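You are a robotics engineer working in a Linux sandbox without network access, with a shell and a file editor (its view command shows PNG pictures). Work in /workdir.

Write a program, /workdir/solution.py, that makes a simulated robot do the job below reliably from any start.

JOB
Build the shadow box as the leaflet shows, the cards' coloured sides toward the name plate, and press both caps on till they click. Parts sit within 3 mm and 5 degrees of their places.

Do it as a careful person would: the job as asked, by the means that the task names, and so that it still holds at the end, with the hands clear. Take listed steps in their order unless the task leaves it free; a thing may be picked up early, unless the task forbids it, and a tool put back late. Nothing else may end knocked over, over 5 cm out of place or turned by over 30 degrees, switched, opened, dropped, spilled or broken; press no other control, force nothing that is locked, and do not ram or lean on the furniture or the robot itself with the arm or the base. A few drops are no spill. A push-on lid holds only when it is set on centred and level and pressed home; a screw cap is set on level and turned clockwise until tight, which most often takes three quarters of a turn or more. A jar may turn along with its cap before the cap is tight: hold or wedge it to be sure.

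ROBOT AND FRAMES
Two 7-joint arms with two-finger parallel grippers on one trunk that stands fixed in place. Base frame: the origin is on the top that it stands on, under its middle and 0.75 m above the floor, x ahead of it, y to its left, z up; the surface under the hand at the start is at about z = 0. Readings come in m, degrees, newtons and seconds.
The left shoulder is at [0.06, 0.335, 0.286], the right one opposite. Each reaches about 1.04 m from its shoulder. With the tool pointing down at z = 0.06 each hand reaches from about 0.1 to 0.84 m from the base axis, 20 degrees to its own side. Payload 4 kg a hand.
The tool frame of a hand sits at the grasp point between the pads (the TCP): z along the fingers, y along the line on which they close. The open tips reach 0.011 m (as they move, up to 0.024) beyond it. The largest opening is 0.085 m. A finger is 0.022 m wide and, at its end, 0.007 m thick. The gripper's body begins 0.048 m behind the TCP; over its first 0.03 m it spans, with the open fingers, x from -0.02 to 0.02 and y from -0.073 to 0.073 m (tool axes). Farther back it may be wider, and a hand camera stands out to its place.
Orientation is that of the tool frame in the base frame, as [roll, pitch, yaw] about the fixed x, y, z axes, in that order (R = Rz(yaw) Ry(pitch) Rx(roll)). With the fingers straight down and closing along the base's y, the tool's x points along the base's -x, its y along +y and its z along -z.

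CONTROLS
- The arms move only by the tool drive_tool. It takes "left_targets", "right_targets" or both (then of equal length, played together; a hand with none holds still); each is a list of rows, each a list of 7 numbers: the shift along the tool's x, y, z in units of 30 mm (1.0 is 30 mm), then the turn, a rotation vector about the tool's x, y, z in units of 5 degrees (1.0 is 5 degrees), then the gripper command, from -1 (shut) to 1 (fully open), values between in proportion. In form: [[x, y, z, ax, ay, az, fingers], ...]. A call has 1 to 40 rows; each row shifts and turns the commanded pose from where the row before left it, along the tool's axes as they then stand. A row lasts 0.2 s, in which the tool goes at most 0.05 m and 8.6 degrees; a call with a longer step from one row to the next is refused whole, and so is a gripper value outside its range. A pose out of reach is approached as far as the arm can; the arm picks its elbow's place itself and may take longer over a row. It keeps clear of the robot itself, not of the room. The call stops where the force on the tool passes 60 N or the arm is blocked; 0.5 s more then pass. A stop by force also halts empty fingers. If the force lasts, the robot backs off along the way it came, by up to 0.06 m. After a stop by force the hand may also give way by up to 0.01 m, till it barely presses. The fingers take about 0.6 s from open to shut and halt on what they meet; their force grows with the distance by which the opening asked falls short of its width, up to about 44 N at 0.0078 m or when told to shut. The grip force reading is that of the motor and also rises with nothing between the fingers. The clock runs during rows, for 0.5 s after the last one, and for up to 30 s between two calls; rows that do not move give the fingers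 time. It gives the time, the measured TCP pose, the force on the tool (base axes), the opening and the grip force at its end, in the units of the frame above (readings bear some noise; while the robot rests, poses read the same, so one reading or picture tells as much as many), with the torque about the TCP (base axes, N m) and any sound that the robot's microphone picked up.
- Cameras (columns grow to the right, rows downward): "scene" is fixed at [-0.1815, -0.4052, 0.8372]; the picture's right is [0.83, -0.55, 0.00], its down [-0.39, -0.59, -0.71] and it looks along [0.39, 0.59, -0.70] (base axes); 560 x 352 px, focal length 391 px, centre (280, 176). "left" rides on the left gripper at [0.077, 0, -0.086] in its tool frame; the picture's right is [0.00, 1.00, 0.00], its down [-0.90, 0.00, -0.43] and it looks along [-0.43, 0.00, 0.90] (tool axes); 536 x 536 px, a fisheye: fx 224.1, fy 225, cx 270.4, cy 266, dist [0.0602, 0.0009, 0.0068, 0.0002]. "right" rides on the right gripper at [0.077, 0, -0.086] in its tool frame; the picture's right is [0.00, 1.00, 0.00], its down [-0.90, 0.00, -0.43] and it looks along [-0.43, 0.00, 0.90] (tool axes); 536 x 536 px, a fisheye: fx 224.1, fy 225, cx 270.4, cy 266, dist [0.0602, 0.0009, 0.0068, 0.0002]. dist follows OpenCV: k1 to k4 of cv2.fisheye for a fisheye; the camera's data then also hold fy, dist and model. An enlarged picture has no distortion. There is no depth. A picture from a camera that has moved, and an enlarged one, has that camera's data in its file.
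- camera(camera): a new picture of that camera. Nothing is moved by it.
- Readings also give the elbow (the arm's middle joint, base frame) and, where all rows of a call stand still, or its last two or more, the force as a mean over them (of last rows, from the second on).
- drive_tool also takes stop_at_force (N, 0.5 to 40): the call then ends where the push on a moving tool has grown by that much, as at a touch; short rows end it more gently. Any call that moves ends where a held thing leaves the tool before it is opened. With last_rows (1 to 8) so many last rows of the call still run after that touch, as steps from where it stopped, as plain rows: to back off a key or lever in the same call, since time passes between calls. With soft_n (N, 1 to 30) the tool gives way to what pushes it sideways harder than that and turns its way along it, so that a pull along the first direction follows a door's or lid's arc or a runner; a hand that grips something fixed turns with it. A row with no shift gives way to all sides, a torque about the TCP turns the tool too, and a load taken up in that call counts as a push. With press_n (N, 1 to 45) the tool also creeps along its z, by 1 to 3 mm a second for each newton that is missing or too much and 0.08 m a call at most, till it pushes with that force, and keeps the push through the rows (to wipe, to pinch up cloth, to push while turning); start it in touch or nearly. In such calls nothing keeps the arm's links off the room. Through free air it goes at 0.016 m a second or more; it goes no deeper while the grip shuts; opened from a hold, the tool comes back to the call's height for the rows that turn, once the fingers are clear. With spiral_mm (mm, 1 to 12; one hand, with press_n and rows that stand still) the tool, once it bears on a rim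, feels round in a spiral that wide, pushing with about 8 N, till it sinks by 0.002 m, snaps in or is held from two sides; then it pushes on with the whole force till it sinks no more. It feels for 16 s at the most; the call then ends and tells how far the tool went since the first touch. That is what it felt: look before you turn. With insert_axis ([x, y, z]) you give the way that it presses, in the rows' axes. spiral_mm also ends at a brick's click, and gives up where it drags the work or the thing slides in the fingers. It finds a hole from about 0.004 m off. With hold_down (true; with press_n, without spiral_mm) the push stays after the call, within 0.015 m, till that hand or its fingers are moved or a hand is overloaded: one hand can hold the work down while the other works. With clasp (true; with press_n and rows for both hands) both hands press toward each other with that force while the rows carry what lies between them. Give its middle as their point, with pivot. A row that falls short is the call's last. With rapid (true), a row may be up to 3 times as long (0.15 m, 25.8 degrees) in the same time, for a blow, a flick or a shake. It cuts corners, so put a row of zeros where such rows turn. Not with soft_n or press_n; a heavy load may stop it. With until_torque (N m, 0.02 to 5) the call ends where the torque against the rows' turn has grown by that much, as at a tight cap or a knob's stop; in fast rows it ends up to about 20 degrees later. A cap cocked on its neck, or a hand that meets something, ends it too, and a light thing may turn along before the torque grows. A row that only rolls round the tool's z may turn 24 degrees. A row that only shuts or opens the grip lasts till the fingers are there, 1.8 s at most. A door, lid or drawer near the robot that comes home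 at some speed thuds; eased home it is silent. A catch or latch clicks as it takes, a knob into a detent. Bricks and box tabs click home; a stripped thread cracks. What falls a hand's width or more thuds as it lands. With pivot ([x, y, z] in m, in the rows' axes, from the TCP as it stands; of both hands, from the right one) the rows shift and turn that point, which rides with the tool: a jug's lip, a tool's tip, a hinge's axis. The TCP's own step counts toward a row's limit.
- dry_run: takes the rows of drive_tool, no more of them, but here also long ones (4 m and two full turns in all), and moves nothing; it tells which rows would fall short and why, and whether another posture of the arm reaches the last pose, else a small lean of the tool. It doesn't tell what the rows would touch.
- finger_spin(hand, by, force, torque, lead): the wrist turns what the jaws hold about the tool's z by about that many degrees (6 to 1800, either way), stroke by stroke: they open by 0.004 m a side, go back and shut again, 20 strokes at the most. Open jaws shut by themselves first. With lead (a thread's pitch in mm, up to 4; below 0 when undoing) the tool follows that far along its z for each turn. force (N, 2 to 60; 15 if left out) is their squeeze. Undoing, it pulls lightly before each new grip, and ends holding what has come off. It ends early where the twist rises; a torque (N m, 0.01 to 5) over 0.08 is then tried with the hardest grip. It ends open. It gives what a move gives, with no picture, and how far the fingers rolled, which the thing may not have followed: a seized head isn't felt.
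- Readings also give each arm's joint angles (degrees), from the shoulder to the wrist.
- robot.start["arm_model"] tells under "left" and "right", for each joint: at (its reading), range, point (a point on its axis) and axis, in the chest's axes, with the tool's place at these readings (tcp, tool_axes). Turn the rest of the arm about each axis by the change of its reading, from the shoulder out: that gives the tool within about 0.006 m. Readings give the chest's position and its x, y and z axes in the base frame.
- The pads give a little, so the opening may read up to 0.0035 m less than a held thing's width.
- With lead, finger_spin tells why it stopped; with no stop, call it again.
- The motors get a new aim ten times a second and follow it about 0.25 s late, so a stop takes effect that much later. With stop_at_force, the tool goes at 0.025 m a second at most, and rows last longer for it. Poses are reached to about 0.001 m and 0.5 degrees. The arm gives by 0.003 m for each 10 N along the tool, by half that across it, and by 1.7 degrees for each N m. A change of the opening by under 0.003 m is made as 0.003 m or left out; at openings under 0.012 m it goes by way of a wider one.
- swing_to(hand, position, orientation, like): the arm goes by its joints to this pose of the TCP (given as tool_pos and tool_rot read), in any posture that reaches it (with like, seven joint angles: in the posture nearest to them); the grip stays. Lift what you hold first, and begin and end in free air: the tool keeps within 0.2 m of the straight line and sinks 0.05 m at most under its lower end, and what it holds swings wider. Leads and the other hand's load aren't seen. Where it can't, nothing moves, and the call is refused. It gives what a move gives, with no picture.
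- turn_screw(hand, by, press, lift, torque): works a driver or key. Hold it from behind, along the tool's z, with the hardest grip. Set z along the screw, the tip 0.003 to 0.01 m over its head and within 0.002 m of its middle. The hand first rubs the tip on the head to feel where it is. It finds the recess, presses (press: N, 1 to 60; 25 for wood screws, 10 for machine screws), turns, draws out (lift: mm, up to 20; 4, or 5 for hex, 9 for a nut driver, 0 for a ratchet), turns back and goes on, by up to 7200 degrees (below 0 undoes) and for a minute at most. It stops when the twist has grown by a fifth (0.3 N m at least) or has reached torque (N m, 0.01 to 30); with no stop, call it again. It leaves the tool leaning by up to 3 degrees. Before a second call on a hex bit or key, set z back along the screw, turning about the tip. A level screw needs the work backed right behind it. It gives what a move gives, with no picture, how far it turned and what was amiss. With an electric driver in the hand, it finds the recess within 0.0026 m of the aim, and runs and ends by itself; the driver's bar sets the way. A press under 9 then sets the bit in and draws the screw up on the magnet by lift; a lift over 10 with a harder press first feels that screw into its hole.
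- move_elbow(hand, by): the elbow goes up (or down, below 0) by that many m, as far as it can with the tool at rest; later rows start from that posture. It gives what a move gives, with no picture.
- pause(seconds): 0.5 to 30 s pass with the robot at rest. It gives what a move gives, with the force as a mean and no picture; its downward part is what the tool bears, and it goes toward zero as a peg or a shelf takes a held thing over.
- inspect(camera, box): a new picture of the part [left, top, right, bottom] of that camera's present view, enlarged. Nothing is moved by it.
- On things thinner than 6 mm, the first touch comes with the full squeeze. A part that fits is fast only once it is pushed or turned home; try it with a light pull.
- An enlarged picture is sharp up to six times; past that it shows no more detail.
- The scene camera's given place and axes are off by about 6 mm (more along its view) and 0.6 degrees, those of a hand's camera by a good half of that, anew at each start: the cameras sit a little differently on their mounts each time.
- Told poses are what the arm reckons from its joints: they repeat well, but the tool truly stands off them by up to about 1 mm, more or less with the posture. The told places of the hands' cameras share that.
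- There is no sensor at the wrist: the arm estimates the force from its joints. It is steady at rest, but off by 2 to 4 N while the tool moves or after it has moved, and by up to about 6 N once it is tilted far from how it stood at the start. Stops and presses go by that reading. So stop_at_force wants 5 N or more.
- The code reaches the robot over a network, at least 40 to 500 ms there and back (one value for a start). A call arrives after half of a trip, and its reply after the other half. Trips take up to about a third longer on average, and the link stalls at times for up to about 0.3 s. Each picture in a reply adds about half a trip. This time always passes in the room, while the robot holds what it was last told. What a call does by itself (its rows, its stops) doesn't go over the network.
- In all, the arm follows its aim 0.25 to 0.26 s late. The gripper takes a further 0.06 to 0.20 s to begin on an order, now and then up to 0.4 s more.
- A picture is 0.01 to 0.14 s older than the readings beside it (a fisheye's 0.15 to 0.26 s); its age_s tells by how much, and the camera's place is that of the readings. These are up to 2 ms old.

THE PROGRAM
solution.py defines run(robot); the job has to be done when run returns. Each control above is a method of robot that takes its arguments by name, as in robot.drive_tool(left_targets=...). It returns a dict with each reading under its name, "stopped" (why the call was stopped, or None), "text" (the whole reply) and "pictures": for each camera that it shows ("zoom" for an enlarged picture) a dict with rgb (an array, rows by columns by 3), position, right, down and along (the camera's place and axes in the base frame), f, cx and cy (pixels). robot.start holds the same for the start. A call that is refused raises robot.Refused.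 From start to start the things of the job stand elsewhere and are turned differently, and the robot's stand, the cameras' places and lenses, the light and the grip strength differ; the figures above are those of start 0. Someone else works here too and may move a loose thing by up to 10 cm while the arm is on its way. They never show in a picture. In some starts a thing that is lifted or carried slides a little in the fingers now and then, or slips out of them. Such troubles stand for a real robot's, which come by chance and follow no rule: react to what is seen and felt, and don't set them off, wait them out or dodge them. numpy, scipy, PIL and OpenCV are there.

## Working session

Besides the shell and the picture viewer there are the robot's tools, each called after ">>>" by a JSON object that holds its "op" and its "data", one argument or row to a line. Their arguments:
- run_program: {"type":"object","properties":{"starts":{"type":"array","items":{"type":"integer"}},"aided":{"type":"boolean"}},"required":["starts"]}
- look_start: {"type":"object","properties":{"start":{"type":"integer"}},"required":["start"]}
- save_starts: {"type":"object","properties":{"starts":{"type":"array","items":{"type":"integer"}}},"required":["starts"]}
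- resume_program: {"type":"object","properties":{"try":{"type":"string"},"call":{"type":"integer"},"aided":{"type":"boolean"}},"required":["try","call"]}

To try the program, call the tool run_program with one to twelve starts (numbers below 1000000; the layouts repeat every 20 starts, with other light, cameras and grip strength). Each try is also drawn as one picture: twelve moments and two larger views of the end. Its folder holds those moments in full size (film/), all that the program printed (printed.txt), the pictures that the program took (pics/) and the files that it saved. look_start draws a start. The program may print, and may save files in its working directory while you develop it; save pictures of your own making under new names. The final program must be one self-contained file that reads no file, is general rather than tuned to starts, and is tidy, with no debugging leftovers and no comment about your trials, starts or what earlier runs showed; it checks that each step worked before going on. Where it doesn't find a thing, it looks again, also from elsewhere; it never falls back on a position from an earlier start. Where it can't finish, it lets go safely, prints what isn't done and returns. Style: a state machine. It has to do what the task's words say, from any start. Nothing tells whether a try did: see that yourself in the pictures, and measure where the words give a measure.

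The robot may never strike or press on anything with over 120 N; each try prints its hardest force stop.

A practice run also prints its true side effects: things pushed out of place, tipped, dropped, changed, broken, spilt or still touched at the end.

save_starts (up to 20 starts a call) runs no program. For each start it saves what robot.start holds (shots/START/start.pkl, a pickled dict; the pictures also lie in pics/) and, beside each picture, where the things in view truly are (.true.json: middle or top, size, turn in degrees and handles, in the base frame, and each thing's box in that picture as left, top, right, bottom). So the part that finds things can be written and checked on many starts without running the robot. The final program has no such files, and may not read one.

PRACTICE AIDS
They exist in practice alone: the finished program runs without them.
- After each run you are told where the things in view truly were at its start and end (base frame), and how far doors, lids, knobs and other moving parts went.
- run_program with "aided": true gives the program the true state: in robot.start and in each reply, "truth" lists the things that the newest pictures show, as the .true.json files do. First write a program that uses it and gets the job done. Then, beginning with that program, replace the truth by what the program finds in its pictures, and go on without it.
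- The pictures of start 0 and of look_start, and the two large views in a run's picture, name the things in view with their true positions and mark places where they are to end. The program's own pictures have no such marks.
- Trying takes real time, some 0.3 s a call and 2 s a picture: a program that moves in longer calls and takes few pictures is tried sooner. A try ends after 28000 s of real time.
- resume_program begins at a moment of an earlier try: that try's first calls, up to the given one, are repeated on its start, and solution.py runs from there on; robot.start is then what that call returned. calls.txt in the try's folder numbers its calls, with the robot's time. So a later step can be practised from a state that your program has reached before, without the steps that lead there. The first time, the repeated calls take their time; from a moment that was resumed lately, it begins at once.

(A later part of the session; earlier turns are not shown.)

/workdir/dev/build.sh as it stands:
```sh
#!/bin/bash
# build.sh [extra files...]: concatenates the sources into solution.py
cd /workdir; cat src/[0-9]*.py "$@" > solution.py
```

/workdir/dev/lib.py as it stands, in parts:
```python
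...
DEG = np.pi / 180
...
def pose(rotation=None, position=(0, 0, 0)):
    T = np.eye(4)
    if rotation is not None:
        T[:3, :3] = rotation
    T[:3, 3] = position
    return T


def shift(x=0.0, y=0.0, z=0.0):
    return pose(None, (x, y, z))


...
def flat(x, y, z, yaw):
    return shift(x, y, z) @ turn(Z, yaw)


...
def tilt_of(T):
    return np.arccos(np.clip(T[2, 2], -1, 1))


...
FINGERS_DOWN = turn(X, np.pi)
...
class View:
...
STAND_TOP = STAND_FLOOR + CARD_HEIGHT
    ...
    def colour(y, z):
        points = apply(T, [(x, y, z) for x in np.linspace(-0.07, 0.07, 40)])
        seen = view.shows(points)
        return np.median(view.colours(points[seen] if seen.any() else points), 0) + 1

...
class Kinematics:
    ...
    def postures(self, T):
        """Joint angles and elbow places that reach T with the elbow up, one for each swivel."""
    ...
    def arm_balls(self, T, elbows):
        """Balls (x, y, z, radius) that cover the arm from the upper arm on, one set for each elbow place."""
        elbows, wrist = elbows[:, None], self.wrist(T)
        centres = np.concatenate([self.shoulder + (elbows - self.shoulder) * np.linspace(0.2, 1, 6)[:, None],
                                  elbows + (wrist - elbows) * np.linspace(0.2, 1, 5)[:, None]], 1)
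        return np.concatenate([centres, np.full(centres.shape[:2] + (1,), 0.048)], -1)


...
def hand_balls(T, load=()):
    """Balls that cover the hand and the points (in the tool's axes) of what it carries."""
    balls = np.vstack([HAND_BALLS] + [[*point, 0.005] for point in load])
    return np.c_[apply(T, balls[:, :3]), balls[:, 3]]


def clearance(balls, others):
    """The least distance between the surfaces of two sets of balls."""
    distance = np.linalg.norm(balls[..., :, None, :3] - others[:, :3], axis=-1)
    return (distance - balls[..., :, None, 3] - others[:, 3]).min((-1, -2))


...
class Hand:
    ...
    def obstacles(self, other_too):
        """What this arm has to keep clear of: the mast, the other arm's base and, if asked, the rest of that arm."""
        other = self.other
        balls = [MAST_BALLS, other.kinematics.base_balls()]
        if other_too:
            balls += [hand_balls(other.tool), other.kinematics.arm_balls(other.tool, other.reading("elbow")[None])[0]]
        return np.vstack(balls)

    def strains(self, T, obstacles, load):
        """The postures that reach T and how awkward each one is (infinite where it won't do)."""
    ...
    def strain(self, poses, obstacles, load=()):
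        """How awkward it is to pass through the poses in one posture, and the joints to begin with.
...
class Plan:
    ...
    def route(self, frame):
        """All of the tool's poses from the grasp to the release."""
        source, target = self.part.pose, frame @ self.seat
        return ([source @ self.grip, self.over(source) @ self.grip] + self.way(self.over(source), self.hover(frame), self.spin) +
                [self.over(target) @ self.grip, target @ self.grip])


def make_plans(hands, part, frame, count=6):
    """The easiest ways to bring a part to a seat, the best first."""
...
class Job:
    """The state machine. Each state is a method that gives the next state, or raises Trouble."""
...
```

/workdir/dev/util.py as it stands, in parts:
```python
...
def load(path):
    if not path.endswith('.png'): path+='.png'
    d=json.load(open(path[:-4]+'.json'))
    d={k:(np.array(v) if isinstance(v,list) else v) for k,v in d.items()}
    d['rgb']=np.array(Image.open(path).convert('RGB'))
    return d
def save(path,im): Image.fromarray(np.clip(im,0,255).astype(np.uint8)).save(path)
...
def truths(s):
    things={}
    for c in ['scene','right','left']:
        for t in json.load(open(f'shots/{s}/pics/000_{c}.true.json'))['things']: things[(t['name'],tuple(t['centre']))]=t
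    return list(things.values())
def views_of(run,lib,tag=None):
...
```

>>> {"op": "run_program", "data": {
  "starts": [0,1,5,8,12,19]
}}

```text
start 0: the program ran to its end; ended at 513 s after 339 calls; force stops 0; side effects: none; picture: runs/015_start0/film.png
truly, at the start (base frame, m): shadow box frame middle [0.217, 0.128, 0.071], turned 79.0 degrees; blue sky card middle [0.383, 0.44, 0.063], turned -84.0 degrees; pink ridge card middle [0.239, 0.424, 0.063], turned -84.0 degrees; orange ridge card middle [0.311, 0.432, 0.063], turned -84.0 degrees; red ridge card middle [0.168, 0.416, 0.063], turned -84.0 degrees; purple ridge card middle [0.347, 0.436, 0.063], turned -84.0 degrees; teal ridge card middle [0.204, 0.42, 0.063], turned -84.0 degrees; gold window card middle [0.275, 0.428, 0.063], turned -84.0 degrees; frosted roof middle [0.329, -0.141, 0.028], turned -85.0 degrees; gold pin cap middle [0.235, -0.22, 0.018], turned -64.0 degrees; gold pin cap middle [0.22, -0.181, 0.018], turned -85.0 degrees; shadow box leaflet middle [0.542, 0.144, 0.133], turned -89.0 degrees; roof board middle [0.304, -0.144, 0.008], turned -85.0 degrees; teal t-shirt middle [0.275, 0.681, 0.032], its own corners (two of the hem, then the upper outer ends) [[0.354, 0.685, 0.001], [0.282, 0.677, 0.001], [0.225, 0.779, 0.001], [0.329, 0.604, 0.001]], the middle of its top edge [0.191, 0.704, 0.005], 20% lying open; card stand middle [0.275, 0.428, 0.015], turned -84.0 degrees
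truly, at the end (base frame, m): shadow box frame middle [0.215, 0.126, 0.071], turned 78.0 degrees; blue sky card middle [0.149, 0.14, 0.071], turned 78.0 degrees; pink ridge card middle [0.167, 0.136, 0.071], turned 78.0 degrees; orange ridge card middle [0.186, 0.132, 0.071], turned 78.0 degrees; red ridge card middle [0.205, 0.128, 0.071], turned 78.0 degrees; purple ridge card middle [0.224, 0.124, 0.071], turned 78.0 degrees; teal ridge card middle [0.242, 0.12, 0.071], turned 78.0 degrees; gold window card middle [0.26, 0.117, 0.071], turned 78.0 degrees; frosted roof middle [0.205, 0.128, 0.139], turned -102.0 degrees; gold pin cap middle [0.186, 0.041, 0.144], turned -45.0 degrees; gold pin cap middle [0.223, 0.216, 0.143], turned -66.0 degrees; card stand middle [0.275, 0.428, 0.015], turned -84.0 degrees; shadow box leaflet middle [0.542, 0.144, 0.133], turned -89.0 degrees
The shadow box is built, and both caps have clicked.

start 1: the program ran to its end; ended at 298 s after 178 calls; force stops 0; side effects: none; picture: runs/015_start1/film.png
truly, at the start (base frame, m): shadow box frame middle [0.216, -0.051, 0.071], turned -68.0 degrees; blue sky card middle [0.438, 0.208, 0.063], turned -86.0 degrees; pink ridge card middle [0.295, 0.198, 0.063], turned -86.0 degrees; orange ridge card middle [0.367, 0.203, 0.063], turned -86.0 degrees; red ridge card middle [0.223, 0.193, 0.063], turned -86.0 degrees; purple ridge card middle [0.402, 0.206, 0.063], turned -86.0 degrees; teal ridge card middle [0.259, 0.196, 0.063], turned -86.0 degrees; gold window card middle [0.331, 0.201, 0.063], turned -86.0 degrees; frosted roof middle [0.364, -0.404, 0.025], turned 91.0 degrees; gold pin cap middle [0.36, -0.219, 0.018], turned 12.0 degrees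; gold pin cap middle [0.408, -0.236, 0.018], turned 146.0 degrees; shadow box leaflet middle [0.583, -0.115, 0.133], turned -91.0 degrees; roof board middle [0.323, -0.322, 0.008], turned -86.0 degrees; card stand middle [0.331, 0.201, 0.015], turned -86.0 degrees
truly, at the end (base frame, m): shadow box frame middle [0.216, -0.051, 0.071], turned -68.0 degrees; blue sky card middle [0.279, -0.026, 0.071], turned -68.0 degrees; pink ridge card middle [0.261, -0.033, 0.071], turned -68.0 degrees; orange ridge card middle [0.367, 0.19, 0.076], turned -86.0 degrees; red ridge card middle [0.221, 0.194, 0.063], turned -86.0 degrees; purple ridge card middle [0.401, 0.205, 0.063], turned -86.0 degrees; teal ridge card middle [0.257, 0.196, 0.063], turned -86.0 degrees; gold window card middle [0.329, 0.201, 0.063], turned -86.0 degrees; frosted roof middle [0.364, -0.404, 0.025], turned 91.0 degrees; gold pin cap middle [0.36, -0.219, 0.018], turned 12.0 degrees; gold pin cap middle [0.408, -0.236, 0.018], turned 146.0 degrees; card stand middle [0.329, 0.201, 0.015], turned -87.0 degrees; teal t-shirt middle [0.325, 0.481, 0.032], its own corners (two of the hem, then the upper outer ends) [[0.404, 0.485, 0.001], [0.332, 0.477, 0.001], [0.276, 0.579, 0.001], [0.38, 0.404, 0.001]], the middle of its top edge [0.241, 0.504, 0.005], 20% lying open; shadow box leaflet middle [0.583, -0.115, 0.133], turned -91.0 degrees
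blue card: the blue card catches on its way into the slot
orange card: the left hand was stopped: stopped in row 1 (left hand): the held thing left the tool; the commanded pose is now the measured one
orange card: the orange card isn't where it was
orange card: the orange card doesn't show in the fingers
orange card: the orange card doesn't show in the fingers
orange card: the orange card doesn't show in the fingers
orange card: the orange card doesn't show in the fingers
orange card: the orange card doesn't show in the fingers
Not fitted: orange card, red card, purple card, teal card, gold card, roof, first cap, second cap

start 5: the program ran to its end; ended at 735 s after 376 calls; force stops 0; side effects: none; picture: runs/015_start5/film.png
truly, at the start (base frame, m): shadow box frame middle [0.199, -0.059, 0.071], turned 170.0 degrees; blue sky card middle [0.382, 0.196, 0.063], turned -94.0 degrees; pink ridge card middle [0.238, 0.206, 0.063], turned -94.0 degrees; orange ridge card middle [0.31, 0.201, 0.063], turned -94.0 degrees; red ridge card middle [0.167, 0.211, 0.063], turned -94.0 degrees; purple ridge card middle [0.346, 0.198, 0.063], turned -94.0 degrees; teal ridge card middle [0.202, 0.208, 0.063], turned -94.0 degrees; gold window card middle [0.274, 0.203, 0.063], turned -94.0 degrees; frosted roof middle [0.318, -0.321, 0.028], turned -102.0 degrees; gold pin cap middle [0.217, -0.238, 0.018], turned 178.0 degrees; gold pin cap middle [0.214, -0.332, 0.018], turned -117.0 degrees; shadow box leaflet middle [0.542, -0.045, 0.133], turned -92.0 degrees; roof board middle [0.294, -0.316, 0.008], turned -102.0 degrees; card stand middle [0.274, 0.203, 0.015], turned -94.0 degrees
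truly, at the end (base frame, m): shadow box frame middle [0.199, -0.059, 0.071], turned 170.0 degrees; blue sky card middle [0.188, -0.126, 0.071], turned 170.0 degrees; pink ridge card middle [0.19, -0.108, 0.071], turned 170.0 degrees; orange ridge card middle [0.195, -0.089, 0.071], turned 170.0 degrees; red ridge card middle [0.197, -0.07, 0.071], turned 170.0 degrees; purple ridge card middle [0.201, -0.051, 0.071], turned 170.0 degrees; teal ridge card middle [0.204, -0.032, 0.071], turned 170.0 degrees; gold window card middle [0.206, -0.013, 0.071], turned 170.0 degrees; frosted roof middle [0.198, -0.07, 0.139], turned -10.0 degrees; gold pin cap middle [0.109, -0.055, 0.143], turned -125.0 degrees
blue card: the blue card catches on its way into the slot
pink card: the right hand was stopped: stopped in row 1 (right hand): the held thing left the tool; the commanded pose is now the measured one
The shadow box is built, and both caps have clicked.

start 8: the program ran to its end; ended at 659 s after 231 calls; force stops 0; side effects: none; picture: runs/015_start8/film.png
truly, at the start (base frame, m): shadow box frame middle [0.203, -0.003, 0.071], turned 146.0 degrees; blue sky card middle [0.384, 0.257, 0.063], turned -89.0 degrees; pink ridge card middle [0.24, 0.254, 0.063], turned -89.0 degrees; orange ridge card middle [0.312, 0.256, 0.063], turned -89.0 degrees; red ridge card middle [0.168, 0.252, 0.063], turned -89.0 degrees; purple ridge card middle [0.348, 0.256, 0.063], turned -89.0 degrees; teal ridge card middle [0.204, 0.253, 0.063], turned -89.0 degrees; gold window card middle [0.276, 0.255, 0.063], turned -89.0 degrees; frosted roof middle [0.293, -0.265, 0.028], turned -90.0 degrees; gold pin cap middle [0.194, -0.209, 0.018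], turned 16.0 degrees; gold pin cap middle [0.171, -0.384, 0.009], turned 0.0 degrees; shadow box leaflet middle [0.533, 0.049, 0.133], turned -88.0 degrees; card stand middle [0.276, 0.255, 0.015], turned -89.0 degrees; roof board middle [0.268, -0.265, 0.008], turned -90.0 degrees
truly, at the end (base frame, m): shadow box frame middle [0.203, -0.003, 0.071], turned 147.0 degrees; blue sky card middle [0.165, -0.06, 0.071], turned 147.0 degrees; pink ridge card middle [0.177, -0.044, 0.071], turned 147.0 degrees; orange ridge card middle [0.185, -0.028, 0.071], turned 147.0 degrees; red ridge card middle [0.167, 0.252, 0.063], turned -88.0 degrees; purple ridge card middle [0.347, 0.257, 0.063], turned -88.0 degrees; teal ridge card middle [0.203, 0.253, 0.063], turned -88.0 degrees; gold window card middle [0.275, 0.255, 0.063], turned -88.0 degrees; frosted roof middle [0.293, -0.265, 0.028], turned -90.0 degrees; gold pin cap middle [0.194, -0.209, 0.018], turned 16.0 degrees; gold pin cap middle [0.171, -0.384, 0.009], turned 0.0 degrees; teal t-shirt middle [0.275, 0.531, 0.032], its own corners (two of the hem, then the upper outer ends) [[0.354, 0.535, 0.001], [0.282, 0.527, 0.001], [0.226, 0.629, 0.001], [0.33, 0.454, 0.001]], the middle of its top edge [0.191, 0.554, 0.005], 20% lying open; card stand middle [0.275, 0.255, 0.015], turned -88.0 degrees
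orange card: the right hand was stopped: stopped in row 1 (right hand): the held thing left the tool; the commanded pose is now the measured one
red card: the right hand can't reach its goal
red card: the right hand can't reach its goal
red card: the right hand can't reach its goal
red card: the right hand can't reach its goal
red card: the right hand can't reach its goal
red card: the right hand can't reach its goal
red card: the right hand can't reach its goal
Not fitted: red card, purple card, teal card, gold card, roof, first cap, second cap

start 12: the program ran to its end; ended at 663 s after 374 calls; force stops 0; side effects: none; picture: runs/015_start12/film.png
truly, at the start (base frame, m): shadow box frame middle [0.199, 0.053, 0.071], turned -90.0 degrees; blue sky card middle [0.385, 0.311, 0.063], turned -91.0 degrees; pink ridge card middle [0.241, 0.315, 0.063], turned -91.0 degrees; orange ridge card middle [0.313, 0.313, 0.063], turned -91.0 degrees; red ridge card middle [0.169, 0.317, 0.063], turned -91.0 degrees; purple ridge card middle [0.349, 0.312, 0.063], turned -91.0 degrees; teal ridge card middle [0.205, 0.316, 0.063], turned -91.0 degrees; gold window card middle [0.277, 0.314, 0.063], turned -91.0 degrees; frosted roof middle [0.302, -0.163, 0.028], turned 93.0 degrees; gold pin cap middle [0.246, -0.309, 0.018], turned -76.0 degrees; gold pin cap middle [0.175, -0.332, 0.01], turned -17.0 degrees; shadow box leaflet middle [0.536, 0.019, 0.133], turned -92.0 degrees; card stand middle [0.277, 0.314, 0.015], turned -91.0 degrees; roof board middle [0.253, -0.204, 0.008], turned -86.0 degrees
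truly, at the end (base frame, m): shadow box frame middle [0.2, 0.052, 0.071], turned -89.0 degrees; blue sky card middle [0.269, 0.053, 0.071], turned -89.0 degrees; pink ridge card middle [0.25, 0.053, 0.071], turned -89.0 degrees; orange ridge card middle [0.23, 0.052, 0.071], turned -89.0 degrees; red ridge card middle [0.211, 0.053, 0.071], turned -89.0 degrees; purple ridge card middle [0.192, 0.052, 0.071], turned -89.0 degrees; teal ridge card middle [0.174, 0.051, 0.071], turned -89.0 degrees; gold window card middle [0.154, 0.051, 0.071], turned -89.0 degrees; frosted roof middle [0.212, 0.053, 0.139], turned 91.0 degrees; gold pin cap middle [0.213, -0.037, 0.143], turned -106.0 degrees; gold pin cap middle [0.21, 0.142, 0.143], turned -46.0 degrees; card stand middle [0.277, 0.314, 0.015], turned -92.0 degrees; shadow box leaflet middle [0.536, 0.019, 0.133], turned -92.0 degrees
red card: the red card catches on its way into the slot
red card: the red card catches on its way into the slot
The shadow box is built, and both caps have clicked.

start 19: the program ran to its end; ended at 274 s after 136 calls; force stops 0; side effects: none; picture: runs/015_start19/film.png
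truly, at the start (base frame, m): shadow box frame middle [0.208, 0.141, 0.071], turned 158.0 degrees; blue sky card middle [0.377, 0.452, 0.063], turned -75.0 degrees; pink ridge card middle [0.238, 0.415, 0.063], turned -75.0 degrees; orange ridge card middle [0.308, 0.434, 0.063], turned -75.0 degrees; red ridge card middle [0.169, 0.396, 0.063], turned -75.0 degrees; purple ridge card middle [0.342, 0.443, 0.063], turned -75.0 degrees; teal ridge card middle [0.203, 0.406, 0.063], turned -75.0 degrees; gold window card middle [0.273, 0.424, 0.063], turned -75.0 degrees; frosted roof middle [0.298, -0.225, 0.025], turned 70.0 degrees; gold pin cap middle [0.325, -0.052, 0.018], turned -43.0 degrees; gold pin cap middle [0.262, -0.082, 0.018], turned -24.0 degrees; shadow box leaflet middle [0.544, 0.184, 0.133], turned -90.0 degrees; teal t-shirt middle [0.275, 0.681, 0.032], its own corners (two of the hem, then the upper outer ends) [[0.354, 0.685, 0.001], [0.282, 0.677, 0.001], [0.225, 0.779, 0.001], [0.329, 0.604, 0.001]], the middle of its top edge [0.191, 0.704, 0.005], 20% lying open; card stand middle [0.273, 0.424, 0.015], turned -75.0 degrees; roof board middle [0.274, -0.129, 0.008], turned -99.0 degrees
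truly, at the end (base frame, m): shadow box frame middle [0.208, 0.141, 0.071], turned 158.0 degrees; blue sky card middle [0.379, 0.447, 0.077], turned -75.0 degrees; pink ridge card middle [0.238, 0.415, 0.063], turned -75.0 degrees; orange ridge card middle [0.308, 0.434, 0.063], turned -75.0 degrees; red ridge card middle [0.168, 0.396, 0.063], turned -75.0 degrees; purple ridge card middle [0.342, 0.443, 0.063], turned -75.0 degrees; teal ridge card middle [0.203, 0.406, 0.063], turned -75.0 degrees; gold window card middle [0.273, 0.424, 0.063], turned -75.0 degrees; frosted roof middle [0.298, -0.225, 0.025], turned 70.0 degrees; gold pin cap middle [0.325, -0.052, 0.018], turned -43.0 degrees; gold pin cap middle [0.262, -0.082, 0.018], turned -24.0 degrees; card stand middle [0.273, 0.424, 0.015], turned -75.0 degrees; teal t-shirt middle [0.275, 0.681, 0.032], its own corners (two of the hem, then the upper outer ends) [[0.354, 0.685, 0.001], [0.282, 0.677, 0.001], [0.225, 0.779, 0.001], [0.329, 0.604, 0.001]], the middle of its top edge [0.191, 0.704, 0.005], 20% lying open; shadow box leaflet middle [0.544, 0.184, 0.133], turned -90.0 degrees
blue card: the blue card catches on its way into the slot
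blue card: the blue card catches on its way into the slot
blue card: the blue card catches on its way into the slot
blue card: the blue card catches on its way into the slot
blue card: the blue card catches on its way into the slot
blue card: the blue card catches on its way into the slot
blue card: the blue card catches on its way into the slot
Not fitted: blue card, pink card, orange card, red card, purple card, teal card, gold card, roof, first cap, second cap
```

```bash
cd /workdir; cat > dev/lg.sh <<'EOF'
#!/bin/bash
# lg.sh run from to : compact log
grep -v -E '^(  File|    [a-z~]*[~^(=. ]|Traceback|$)|^    +[~^]|^next_part' runs/$1/log.txt | sed -n "$2p" | cut -c1-${3:-170}
EOF
cat > dev/lg.py <<'EOF'
import sys,re
L=open(f'/workdir/runs/{sys.argv[1]}/log.txt').read().split('\n'); t0,t1=float(sys.argv[2]),float(sys.argv[3]); t=0; tb=False; out=[]
for l in L:
    if l.startswith('Traceback'): tb=True
    if tb:
        if 'Trouble:' in l and not l.startswith(' '): tb=False; l='!! '+l.split('Trouble:')[1][:90]
        else: continue
    m=re.match(r'^[a-z_]+ [a-z]+( [a-z]+)? ([\d.]+)$',l)
    if m and not l.startswith(('gap','short','press')): t=float(m.group(2))
    if l.startswith('next_part') or not l.strip() or not t0<=t<=t1: continue
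    if l.startswith('    drive') and ' None F' in l and 'snap' not in l and len(sys.argv)<5: continue
    if l.startswith('   view'): out[-1:]=[(out[-1] if out else '')+' v'+l.split()[1]]; continue
    l=re.sub(r'(\.\d\d)\d+',r'\1',l); l=re.sub(r' +',' ',l).replace('the force on the tool changed by as much as was asked','force').replace('array','')
    out.append(l[:200])
print('\n'.join(out))
EOF
python dev/lg.py 015_start19 100 175; echo; python dev/lg.py 015_start1 100 260
```

```text
pick blue card 109.8 v13
card seen [ 0. 0.5 0. 0. 0. -0.05] 0.98 [0.18 5. 5. 5. 5. 5. 5. ]
gap 0.00
carry blue card 121.8
line_up blue card 126.4 v14
frame [-0.04 -0.03 0. 0. 0. 0.05] 0.97 v15
card held [-0.3 0.23 -0.53 -0.09 2.28 0.11] 0.87
insert_card blue card 129.5
short 97.52 v16
card held [ 0.04 0.19 -0.24 -0.1 0.24 0.08] 0.91
 drive left {'stop_at_force': 7} stopped in row 6 (left hand): force; the c F [ 0.3 0.4 -0.4] gap 0.00 err [ 0.22 0.64 -4.8 -0.03 -0.06 -0.05] 
short 5.99
!! the blue card catches on its way into the slot
draw_back blue card 140.0
carry blue card 142.9
line_up blue card 144.6 v17
frame [ 0.41 -0.15 0. 0. 0. -0.06] 0.98 v18
card held [-0.06 0.21 0.22 -0.17 -0.19 0.09] 0.85
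insert_card blue card 147.6
short 96.61 v19
card held [-0.33 0.3 1.37 -0.29 0.15 0.1 ] 0.97
 drive left {'stop_at_force': 7} stopped in row 6 (left hand): force; the c F [ 0.1 -1. 0.2] gap 0.00 err [ 1.02 0.74 -3.52 -0.04 -0.43 -0.01] 
short 6.04
!! the blue card catches on its way into the slot
draw_back blue card 159.6
carry blue card 162.5
line_up blue card 164.2 v20
frame [-0.55 0.19 0. 0. 0. 0. ] 0.96 v21
card held [-0.2 0.16 0.34 -0.2 -0.33 0.04] 0.86
insert_card blue card 167.2
short 96.85 v22
card held [ 0.07 0.3 0.66 -0.24 -0.29 0.16] 0.97
 drive left {'stop_at_force': 7} stopped in row 6 (left hand): force; the c F [ 0.7 -1.2 0. ] gap 0.00 err [-0.71 -0.11 -5.57 -0.31 -0.02 -0.21] 
short 6.82
!! the blue card catches on its way into the slot

reach blue card 103.5
 make_plans 6 [('left', ([20., 0., 10., -0., 0., 0.]), 18, 0)]
pick blue card 118.2 v13
card seen [ 0. 1. 0. 0. 0. -0.04] 1.0 [0.08 5. 5. 5. 5. 5. 5. ]
gap 0.00
carry blue card 128.6
line_up blue card 131.4 v14
frame [-0.05 0.34 0. 0. 0. 0.03] 0.96 v15
card held [-0.43 0.31 1.4 -0.08 0.7 -0.17] 1.0
insert_card blue card 133.7
short 97.72 v16
card held [ 0.68 0.22 2.06 0.2 3.37 -0.24] 0.87
!! the blue card catches on its way into the slot
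draw_back blue card 140.3
carry blue card 142.6
line_up blue card 144.1 v17
frame [ 0.13 -0.02 0. 0. 0. 0.04] 0.96 v18
card held [ 0.05 0.26 -0.28 0.05 -0.68 -0.15] 1.0
insert_card blue card 146.6
short 97.08 v19
card held [ 0.03 0.34 0.36 -0.03 0.12 -0.19] 0.87
short 2.75 v20
card seen [-0. -0.28 0. 0. 0. 0.03] 1.0 [0.1 5. 5. 5. 5. 5. 5. ]
reach pink card 159.9
 make_plans 6 [('left', ([20., 0., 10., -0., 0., 0.]), 18, 0)]
pick pink card 167.4 v21
card seen [-0. 0.43 0. 0. 0. -0.09] 1.0 [5. 0.41 5. 3.06 5. 5. 5. ]
gap 0.00
carry pink card 177.9
line_up pink card 180.1 v22
frame [-0.17 -0.06 0. 0. 0. 0.01] 0.96 v23
card held [ 0.34 0.34 0.75 -0.11 0.6 -0.21] 1.0
insert_card pink card 182.5
short 97.64 v24
card held [ 0.04 0.37 -0.14 -0.06 -0.14 -0.2 ] 0.94
short 2.08 v25
card seen [ 0. 0.14 0. 0. 0. -0.05] 1.0 [4.81 0.74 5. 5. 5. 5. 4.05]
reach orange card 196.0
 make_plans 6 [('left', ([20., 0., 10., -0., 0., 0.]), 18, 0)]
pick orange card 204.1 v26
card seen [-0. 0.43 0. 0. 0. -0.02] 1.0 [5. 5. 0.03 3.38 5. 5. 3.19]
gap 0.00
 drive left {} stopped in row 1 (left hand): the held thing left the tool; the commanded pose is now the F [-0.3 2.2 1. ] gap 0.0 err [ 0.14 0.29 98.8 0.6 0.1 0.12] 
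!! the left hand was stopped: stopped in row 1 (left hand): the held thing left the tool; th
look_again orange card 213.6
find_cards orange card 215.3 v27
 search (0.42, ([330., 205.]), 94) v28
 search (0.45, ([330., 201.]), 93) v29
 search (0.41, ([332., 197.]), 93)
[[7.18 7.18 7.18 6.64 7.18]
 [4.51 4.51 0.55 4.51 2.21]
 [0.38 3.32 5. 5. 2.88]
 [2.86 3.98 4.03 4.03 0.67]
 [6.68 6.68 6.68 6.68 6.52]
 [3.75 3.75 3.75 0.32 3.07]
 [2.02 0.4 2.9 2.9 1.19]]
reach orange card 223.9
 make_plans 6 [('left', ([20., 0., 10., -0., 0., 0.]), 17, 0)]
pick orange card 233.7 v30
card seen [ 0. 2.48 0. 0. 0. -0.91] 0.48 [3.5 2.61 5. 5. 5. 5. 2.31]
!! the orange card isn't where it was
look_again orange card 235.4
find_cards orange card 237.5 v31
 search (0.42, ([330., 205.]), 94) v32
 search (0.45, ([330., 201.]), 93) v33
 search (0.43, ([332., 197.]), 93)
[[7.1 7.1 7.1 6.56 7.1 ]
 [4.53 4.53 0.55 4.53 1.92]
 [0.27 3.27 5. 5. 3.09]
 [2.65 3.98 4.04 4.04 0.74]
 [7.45 7.8 7.8 7.8 6.88]
 [3.75 3.75 3.75 0.18 2.99]
 [2. 0.38 2.89 2.89 1.29]]
reach orange card 247.1
 make_plans 6 [('left', ([20., 0., 10., -0., 0., 0.]), 17, 0)]
pick orange card 256.4 v34
card seen [-0.01 1.73 0. 0. 0. -0.86] 0.66 [5. 5. 0.04 3.36 5. 5. 3.18]
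gap 0.00
```

```bash
cd /workdir && python dev/lg.py 015_start1 256 275; echo; python dev/lg.py 015_start5 110 260 | head -90; echo;  python dev/lg.py 015_start8 200 400 | head -70
```

```text
pick orange card 256.4 v34
card seen [-0.01 1.73 0. 0. 0. -0.86] 0.66 [5. 5. 0.04 3.36 5. 5. 3.18]
gap 0.00
carry orange card 266.5
line_up orange card 268.6 v35
frame [-0.09 0.19 0. 0. 0. -0.02] 0.97 v36
card held [ 0.94 0.31 1.23 -0. 2.79 -0.22] 0.49
!! the orange card doesn't show in the fingers
draw_back orange card 268.6
carry orange card 270.9
line_up orange card 272.4 v37
frame [ 0.22 -0.15 0. 0. 0. -0.01] 0.96 v38
card held [ 1.08 0.31 1.12 0.01 2.87 -0.21] 0.49
!! the orange card doesn't show in the fingers
draw_back orange card 272.4
carry orange card 274.6

reach blue card 112.9
 make_plans 6 [('left', ([20., 0., 10., -0., 0., 0.]), -96, 0)]
pick blue card 127.9 v13
card seen [-0.01 -0.17 0. 0. 0. 0.1 ] 1.0 [0.03 5. 5. 5. 5. 5. 5. ]
gap 0.00
carry blue card 139.1
line_up blue card 142.6 v14
frame [-0.09 0.04 0. 0. 0. -0. ] 0.94 v15
card held [-0.64 0.1 -0.28 -0.12 -2.07 -0.01] 1.0
insert_card blue card 145.4
short 96.27 v16
card held [ 0.05 0.35 0.63 -0.16 0.33 -0.2 ] 1.0
 drive left {'stop_at_force': 7} stopped in row 6 (left hand): force; the c F [-0.1 0.4 1.3] gap 0.00 err [ 0.62 -0.53 -2.63 0.24 -0.48 -0.06] 
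short 5.02
!! the blue card catches on its way into the slot
draw_back blue card 156.0
carry blue card 158.9
line_up blue card 160.5 v17
frame [-0.09 -0.36 0. 0. 0. 0.03] 0.95 v18
card held [-0.14 0.07 -1.04 -0.26 0.26 0. ] 1.0
insert_card blue card 163.3
short 97.28 v19
card held [ 0.1 0.17 1.01 -0.23 0.35 -0.06] 1.0
short 3.93 v20
card seen [-0. 0.57 0. 0. 0. -0. ] 1.0 [0.24 5. 5. 5. 5. 5. 5. ]
reach pink card 180.0
 make_plans 6 [('right', ([-20. , -0. , 10. , -0. , -0. , 180.01]), -96, 0)]
pick pink card 203.6 v21
card seen [ 0. -0.1 0. 0. 0. 0.15] 1.0 [5. 0.57 5. 3.26 5. 5. 5. ]
gap 0.00
 drive right {} stopped in row 1 (right hand): the held thing left the tool; the commanded pose is now the F [-0.9 -0.1 -0.6] gap 0.0 err [ 0.12 -0.36 109.2 0.2 -0.5 0.32] 
!! the right hand was stopped: stopped in row 1 (right hand): the held thing left the tool; 
look_again pink card 216.8
find_cards pink card 218.7 v22
 search (0.57, ([275., 205.]), 86) v23
 search (0.52, ([275., 205.]), 86) v24
 search (0.52, ([275., 203.]), 86)
[[7.11 7.25 7.25 7.25 7.25 7.25]
 [4.12 3.48 4.25 0.86 4.65 2. ]
 [2.85 0.12 3.14 5. 5. 3.13]
 [3.66 2.6 3.6 4.17 4.17 1.85]
 [0.63 2.95 3.91 3.91 3.91 1.86]
 [3.49 3.9 3.59 3.9 0.87 2.49]
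 [1.61 1.49 0.28 2.74 2.74 1.41]]
reach pink card 248.6
 make_plans 6 [('right', ([-20. , -0. , 10. , -0. , -0. , 180.01]), -96, 0.08)]

reach orange card 214.7
 make_plans 6 [('right', ([20., 0., 10., -0., 0., 0.]), 236, 0)]
pick orange card 231.4 v23
card seen [ 0. -1.12 0. 0. 0. 0.25] 1.0 [5. 5. 0.14 3.51 5. 5. 3.02]
gap 0.00
 drive right {} stopped in row 1 (right hand): the held thing left the tool; the commanded pose is now the F [-1.9 0.1 -0.6] gap 0.0 err [ 0.1 0.96 101.9 -0.4 0. -0.48] 
!! the right hand was stopped: stopped in row 1 (right hand): the held thing left the tool; 
look_again orange card 242.8
find_cards orange card 244.7 v24
 search (0.42, ([277.5, 252.5]), 92) v25
 search (0.47, ([275.5, 256.5]), 92) v26
 search (0.47, ([275.5, 256.5]), 92)
[[7.43 7.43 7.43 7.43 7.43]
 [4.61 4.61 1.48 4.61 2.43]
 [0.99 3.22 5. 4.41 2.68]
 [3.32 3.92 3.94 3.94 1.37]
 [8.15 8.15 8.15 7.77 8.15]
 [3.75 3.75 3.75 0.27 1.45]
 [1.97 0.26 2.8 2.8 2.24]]
reach orange card 271.6
 make_plans 6 [('left', ([20., 0., 10., -0., 0., 0.]), -125, 0)]
pick orange card 281.3 v27
card seen [ 0. -0.27 0. 0. 0. -0.01] 1.0 [5. 4.91 0.07 3.26 5. 5. 3.15]
gap 0.00
carry orange card 291.1
line_up orange card 295.2 v28
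frame [-0.75 -0.5 0. 0. 0. -0.29] 0.94 v29
card held [-0.03 -0.05 0.45 0.05 0.44 0.08] 1.0
insert_card orange card 297.5
short 96.40 v30
card held [ 0.32 -0.08 2.2 -0.11 0.14 0.16] 0.95
short 2.54 v31
card seen [0. 0.37 0. 0. 0. 0.02] 0.93 [5. 5. 0.03 3.36 5. 5. 3.18]
reach red card 311.9
 make_plans 6 [('right', ([-20. , -0. , 10. , -0. , -0. , 180.01]), -125, 0)]
!! the right hand can't reach its goal
look_again red card 334.7
find_cards red card 334.7 v32
 search (0.37, ([275. , 257.5]), 92) v33
 search (0.4, ([277. , 253.5]), 92) v34
 search (0.41, ([277. , 253.5]), 92)
[[7.83 7.83 7.83 7.83]
 [4.65 0.96 4.65 2.67]
 [7.8 7.37 7.59 6.6 ]
 [3.96 3.99 3.99 1.4 ]
 [8.22 8.22 8.02 8.22]
 [3.75 3.75 0.16 1.08]
 [0.18 2.77 2.77 1.79]]
reach red card 363.9
 make_plans 6 [('right', ([-20. , -0. , 10. , -0. , -0. , 180.01]), -125, 0)]
!! the right hand can't reach its goal
look_again red card 390.1
find_cards red card 390.1 v35
 search (0.37, ([277.5, 252.5]), 92) v36
 search (0.42, ([275.5, 254.5]), 92) v37
 search (0.41, ([277.5, 252.5]), 92)
[[8.16 8.16 8.16 8.16]
 [4.62 1.22 4.62 2.52]
 [7.55 7.55 7.55 6.47]
 [3.89 3.95 3.95 1.56]
 [8.22 8.22 7.82 8.22]
 [3.75 3.75 0.19 1.3 ]
 [0.17 2.81 2.81 1.82]]
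```

```bash
cd /workdir && cat > dev/show.py <<'EOF'
import sys,pickle,glob,os,json; sys.path.insert(0,'dev')
from util import *; import lib
# show.py run cols size view-indices...
V=views_of('runs/'+sys.argv[1],lib); cols=int(sys.argv[2]); size=int(sys.argv[3])
ims=[cv2.resize(V[int(i)].image[...,:3],(size,size),interpolation=cv2.INTER_AREA) for i in sys.argv[4:]]
while len(ims)%cols: ims.append(ims[0]*0)
save('/tmp/m.png',np.vstack([np.hstack(ims[i:i+cols]) for i in range(0,len(ims),cols)]))
EOF
python dev/show.py 015_start1 3 536 26 28 29 30 34 36
```

```text
(no output)
```

View /tmp/m.png

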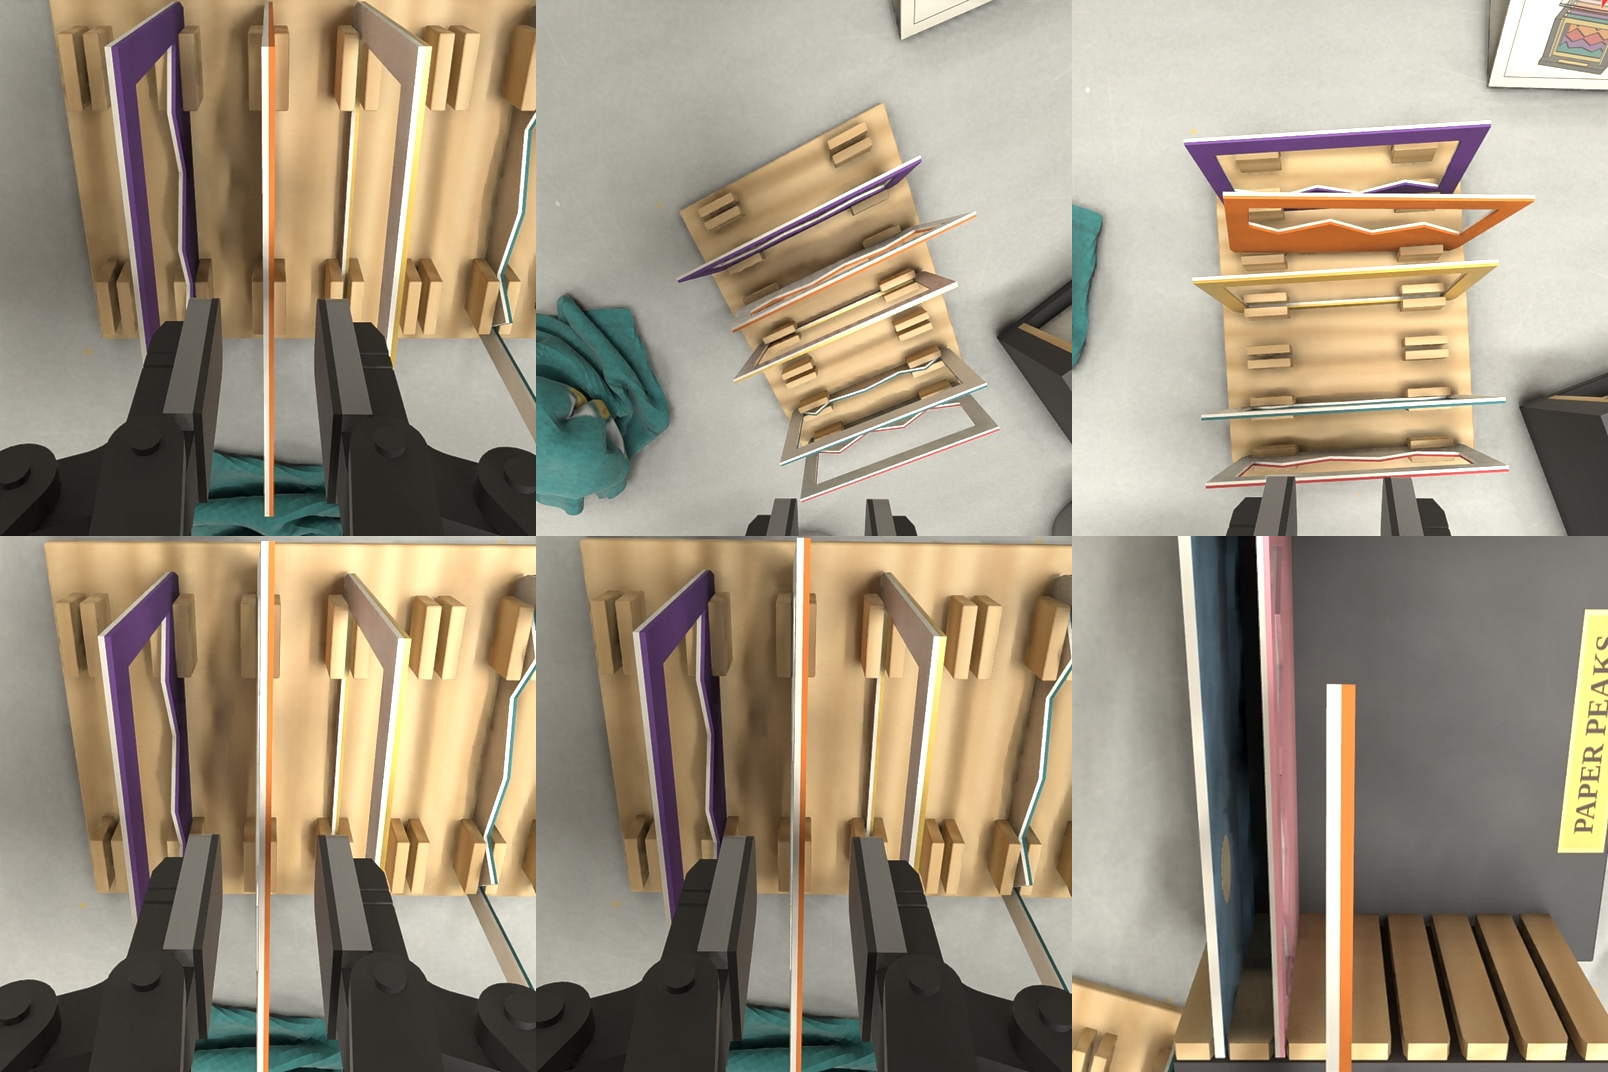

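```bash
cd /workdir && python dev/lg.py 015_start12 0 900 | grep -A26 "^line_up red" | head -44; for s in 0 5 8 12 1; do python dev/lg.py 015_start$s 0 900 | grep -E "^short [0-9]\.|^short -" | cut -d' ' -f2 | tr '\n' ' '; echo; done; python dev/show.py 015_start19 3 536 15 16 18
```

```text
line_up red card 278.9 v29
frame [-0.23 0.46 0. 0. 0. 0.02] 0.92 v30
card held [-4.86 0.15 0.47 -0.14 -1.4 -0.03] 0.89
insert_card red card 281.4
short 98.07 v31
card held [-3.06 0.41 0.87 -0.2 1.06 -0.07] 0.83
 drive right {'stop_at_force': 7} stopped in row 3 (right hand): force; the F [ 2.3 0.1 -3.2] gap 0.00 err [-17.81 -0.21 -54.12 0. -0.41 -0.04] 
short 58.47
!! the red card catches on its way into the slot
draw_back red card 288.1
carry red card 290.2
line_up red card 291.7 v32
frame [ 0.27 -0.2 0. 0. 0. -0.02] 0.92 v33
card held [ 0.53 0.14 0.95 -0.12 1. -0.03] 0.77
insert_card red card 294.3
short 97.55 v34
card held [ 3.58 -0.07 2.74 -0.01 4.46 0.01] 0.78
!! the red card catches on its way into the slot
draw_back red card 298.7
carry red card 301.2
line_up red card 302.8 v35
frame [-0.13 0.18 0. 0. 0. 0.05] 0.98 v36
card held [ 1.06 0.1 -0.97 0.02 -1.58 -0.16] 0.91
insert_card red card 305.1
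short 99.45 v37
card held [-0.16 0.05 1.14 -0.38 0.93 -0.07] 0.92
 drive right {'stop_at_force': 7} stopped in row 6 (right hand): force; the F [ 0.1 0. -0.3] gap 0.00 err [ 0.2 0.81 -2.96 0.15 0.03 -0.18] 
short 2.09 v38
card seen [-0. 0.57 0. 0. 0. 0.16] 1.0 [5. 2.72 3.16 0.04 5. 5. 5. ]
reach purple card 322.3
 make_plans 6 [('left', ([20., 0., 10., -0., 0., 0.]), 2, 0)]
pick purple card 337.8 v39
card seen [0. 0.12 0. 0. 0. 0.05] 0.96 [5. 5. 5. 5. 1.07 5. 5. ]
gap 0.00
carry purple card 348.2
line_up purple card 351.0 v40
frame [1.22 0.13 0. 0. 0. 0.22] 0.97 v41
card held [-0.12 0.01 0.35 0.01 0.31 -0.04] 1.0
insert_card purple card 353.4
short 96.63 v42
card held [-0.01 0.06 0.01 -0.13 0.01 -0.08] 0.95
short 1.83 v43
card seen [-0. -0.18 0. 0. 0. -0.01] 1.0 [5. 5. 5. 5. 0.97 5. 5. ]
reach teal card 367.6
1.92 1.66 1.77 2.58 1.84 1.36 2.31 0.28 2.55 2.77 
5.02 3.93 1.87 1.92 1.77 1.67 1.71 1.02 0.78 2.61 2.15 
2.95 2.39 2.54 
1.56 1.96 1.60 2.09 1.83 2.07 1.69 1.21 1.52 2.88 
2.75 2.08 
```

View /tmp/m.png

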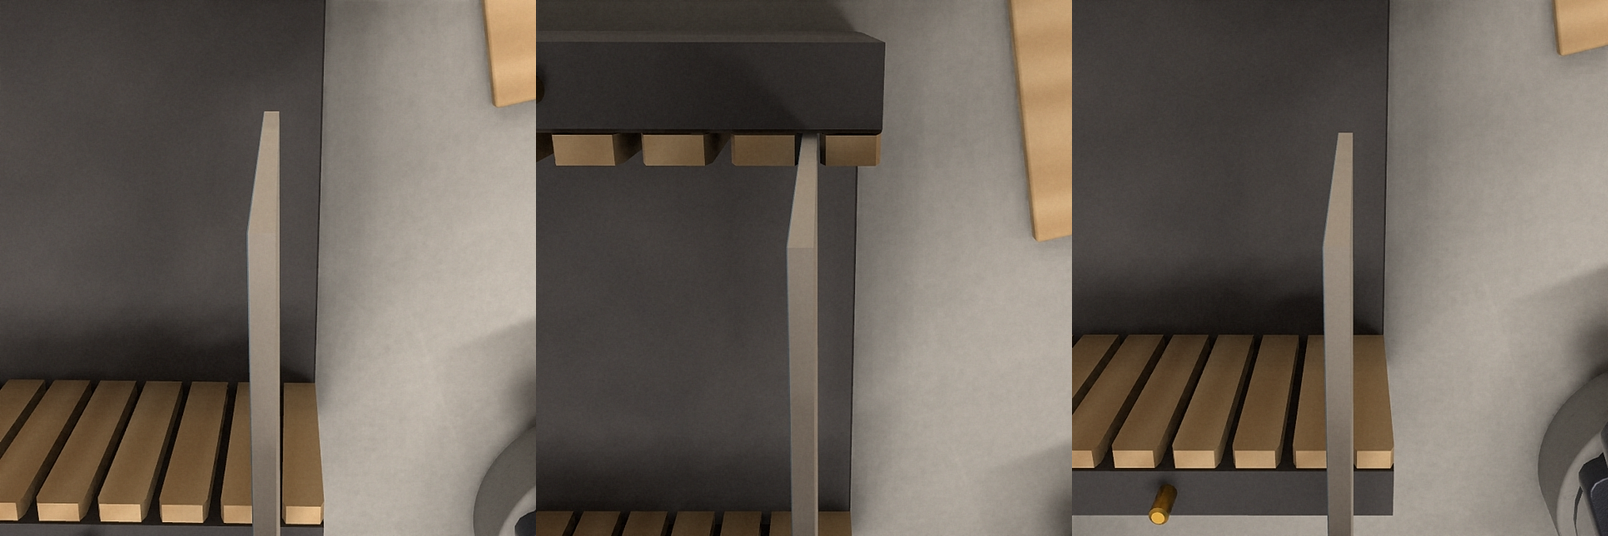

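```bash
cd /workdir && python dev/show.py 015_start12 4 400 30 31 33 36; python dev/lg.py 015_start12 255 279 | head; cat > /tmp/t.py <<'EOF'
import sys,pickle,time; sys.path.insert(0,'dev')
from util import *; from lib import *; import lib
S6=np.array([1e3,1e3,1e3,57.3,57.3,57.3]); np.set_printoptions(suppress=True,linewidth=170,precision=0)
class R: pass
for s in range(20):
    r=R(); r.start=pickle.load(open(f'shots/{s}/start.pkl','rb')); job=Job(r); T=truths(s)
    g=lambda n:[t for t in T if n in t['name']]
    f=g('frame')[0]; frame=flat(*f['centre'][:2],0,f['yaw']*DEG)@shift(y=0.011)
    st=g('card stand'); job.room.parts_end=max(st[0]['centre'][0]+0.15,frame[0,3]+0.1); out=[]
    for c in job.cards:
        t=[t for t in g(c.colour+' ') if 'card' in t['name']][0]; c.pose=flat(*t['centre'][:2],STAND_TOP,t['yaw']*DEG)
        P=make_plans(job.hands,c,frame); pl=P[0]; h=pl.hand; sr=h.strain(pl.route(frame),h.obstacles(False))[0]
        if sr>0.25 or h.side=='right' or tilt_of(pl.grip@FINGERS_DOWN)>.1:
            Tt=c.pose@pl.grip; j,e=h.kinematics.postures(Tt); k=h.strains(Tt,h.obstacles(False),())[1].argmin()
            out.append(f"{c.colour[:3]} {h.side[0]} l{tilt_of(pl.grip@FINGERS_DOWN)/DEG:.0f} s{sr:.1f} c{clearance(h.kinematics.arm_balls(Tt,e),h.obstacles(False))[k]*1e3:.0f}/{clearance(hand_balls(Tt),h.obstacles(False))*1e3:.0f}")
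    print(s,' | '.join(out))
EOF
dev/build.sh && (cat solution.py; echo "def note(*a): pass"; echo "S6=np.array([1e3,1e3,1e3,57.3,57.3,57.3])") > dev/lib.py; python /tmp/t.py; grep -n -A3 -B3 "33[0-4]\.. s" runs/015_start8/calls.txt | head -20 | tr '\n' ';'
```

```text
pick red card 262.4 v28
card seen [ 0. -0.39 0. 0. 0. -0.06] 1.0 [5. 3.38 3.39 0.08 5. 5. 5. ]
gap 0.00
carry red card 276.7
line_up red card 278.9 v29
frame [-0.23 0.46 0. 0. 0. 0.02] 0.92 v30
card held [-4.86 0.15 0.47 -0.14 -1.4 -0.03] 0.89
0 blu l l0 s0.3 c269/482 | pin l l0 s0.6 c259/395 | red l l15 s0.4 c267/404 | tea l l15 s0.1 c270/418
1 red r l0 s0.0 c69/83 | tea r l0 s0.0 c86/115
2 pin r l0 s0.5 c69/72 | red r l0 s0.7 c39/15 | tea l l15 s0.4 c200/200 | gol l l0 s0.4 c253/288
3 pin r l0 s0.4 c72/76 | red r l0 s0.7 c40/17 | tea r l0 s0.2 c57/45 | gol l l0 s0.3 c253/282
4 red r l0 s0.0 c63/56 | tea r l0 s0.0 c85/109
5 pin r l0 s0.0 c76/92 | red r l0 s0.2 c89/34 | tea r l0 s0.0 c57/63
6 pin r l0 s0.0 c76/86 | red r l0 s0.5 c40/37 | tea r l0 s0.1 c58/59 | gol r l0 s0.1 c91/116
7 red l l0 s0.5 c254/304
8 blu l l0 s0.3 c251/333 | pin r l0 s0.2 c75/90 | red r l0 s0.6 c36/10 | tea r l0 s0.1 c55/39 | gol r l0 s0.1 c93/121
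9 pin r l0 s0.9 c69/68 | red r l15 s0.8 c110/25 | tea r l15 s0.7 c131/52 | gol l l0 s0.4 c252/261
10 pin r l0 s1.0 c127/71 | red r l15 s0.4 c77/29 | tea r l0 s1.0 c98/36 | gol l l0 s0.4 c248/239
11 pin l l15 s0.4 c263/355 | red l l28 s0.6 c274/345 | tea l l28 s0.2 c275/357 | gol l l0 s0.4 c255/329
12 pin r l0 s0.5 c71/71 | red r l15 s0.7 c43/24 | tea r l0 s0.6 c55/38 | gol l l0 s0.4 c253/276
13 red r l0 s0.8 c57/44 | tea r l0 s0.6 c79/87
14 red r l0 s0.3 c85/103
15 red r l0 s0.0 c94/121
16 pin r l0 s0.0 c73/74 | red r l0 s0.6 c34/12 | tea r l0 s0.1 c53/42 | gol r l0 s0.1 c88/107
17 
149-149 312.1 s inspect;150-150 314.0 s drive_tool;151-151 327.7 s swing_to;152:152 334.7 s swing_to;153:153 334.9 s dry_run;154-154 343.9 s swing_to;155-155 358.4 s swing_to;156-156 358.6 s camera;Traceback (most recent call last):
  File "/tmp/t.py", line 12, in <module>
    P=make_plans(job.hands,c,frame); pl=P[0]; h=pl.hand; sr=h.strain(pl.route(frame),h.obstacles(False))[0]
                                        ~^^^
IndexError: list index out of range
```

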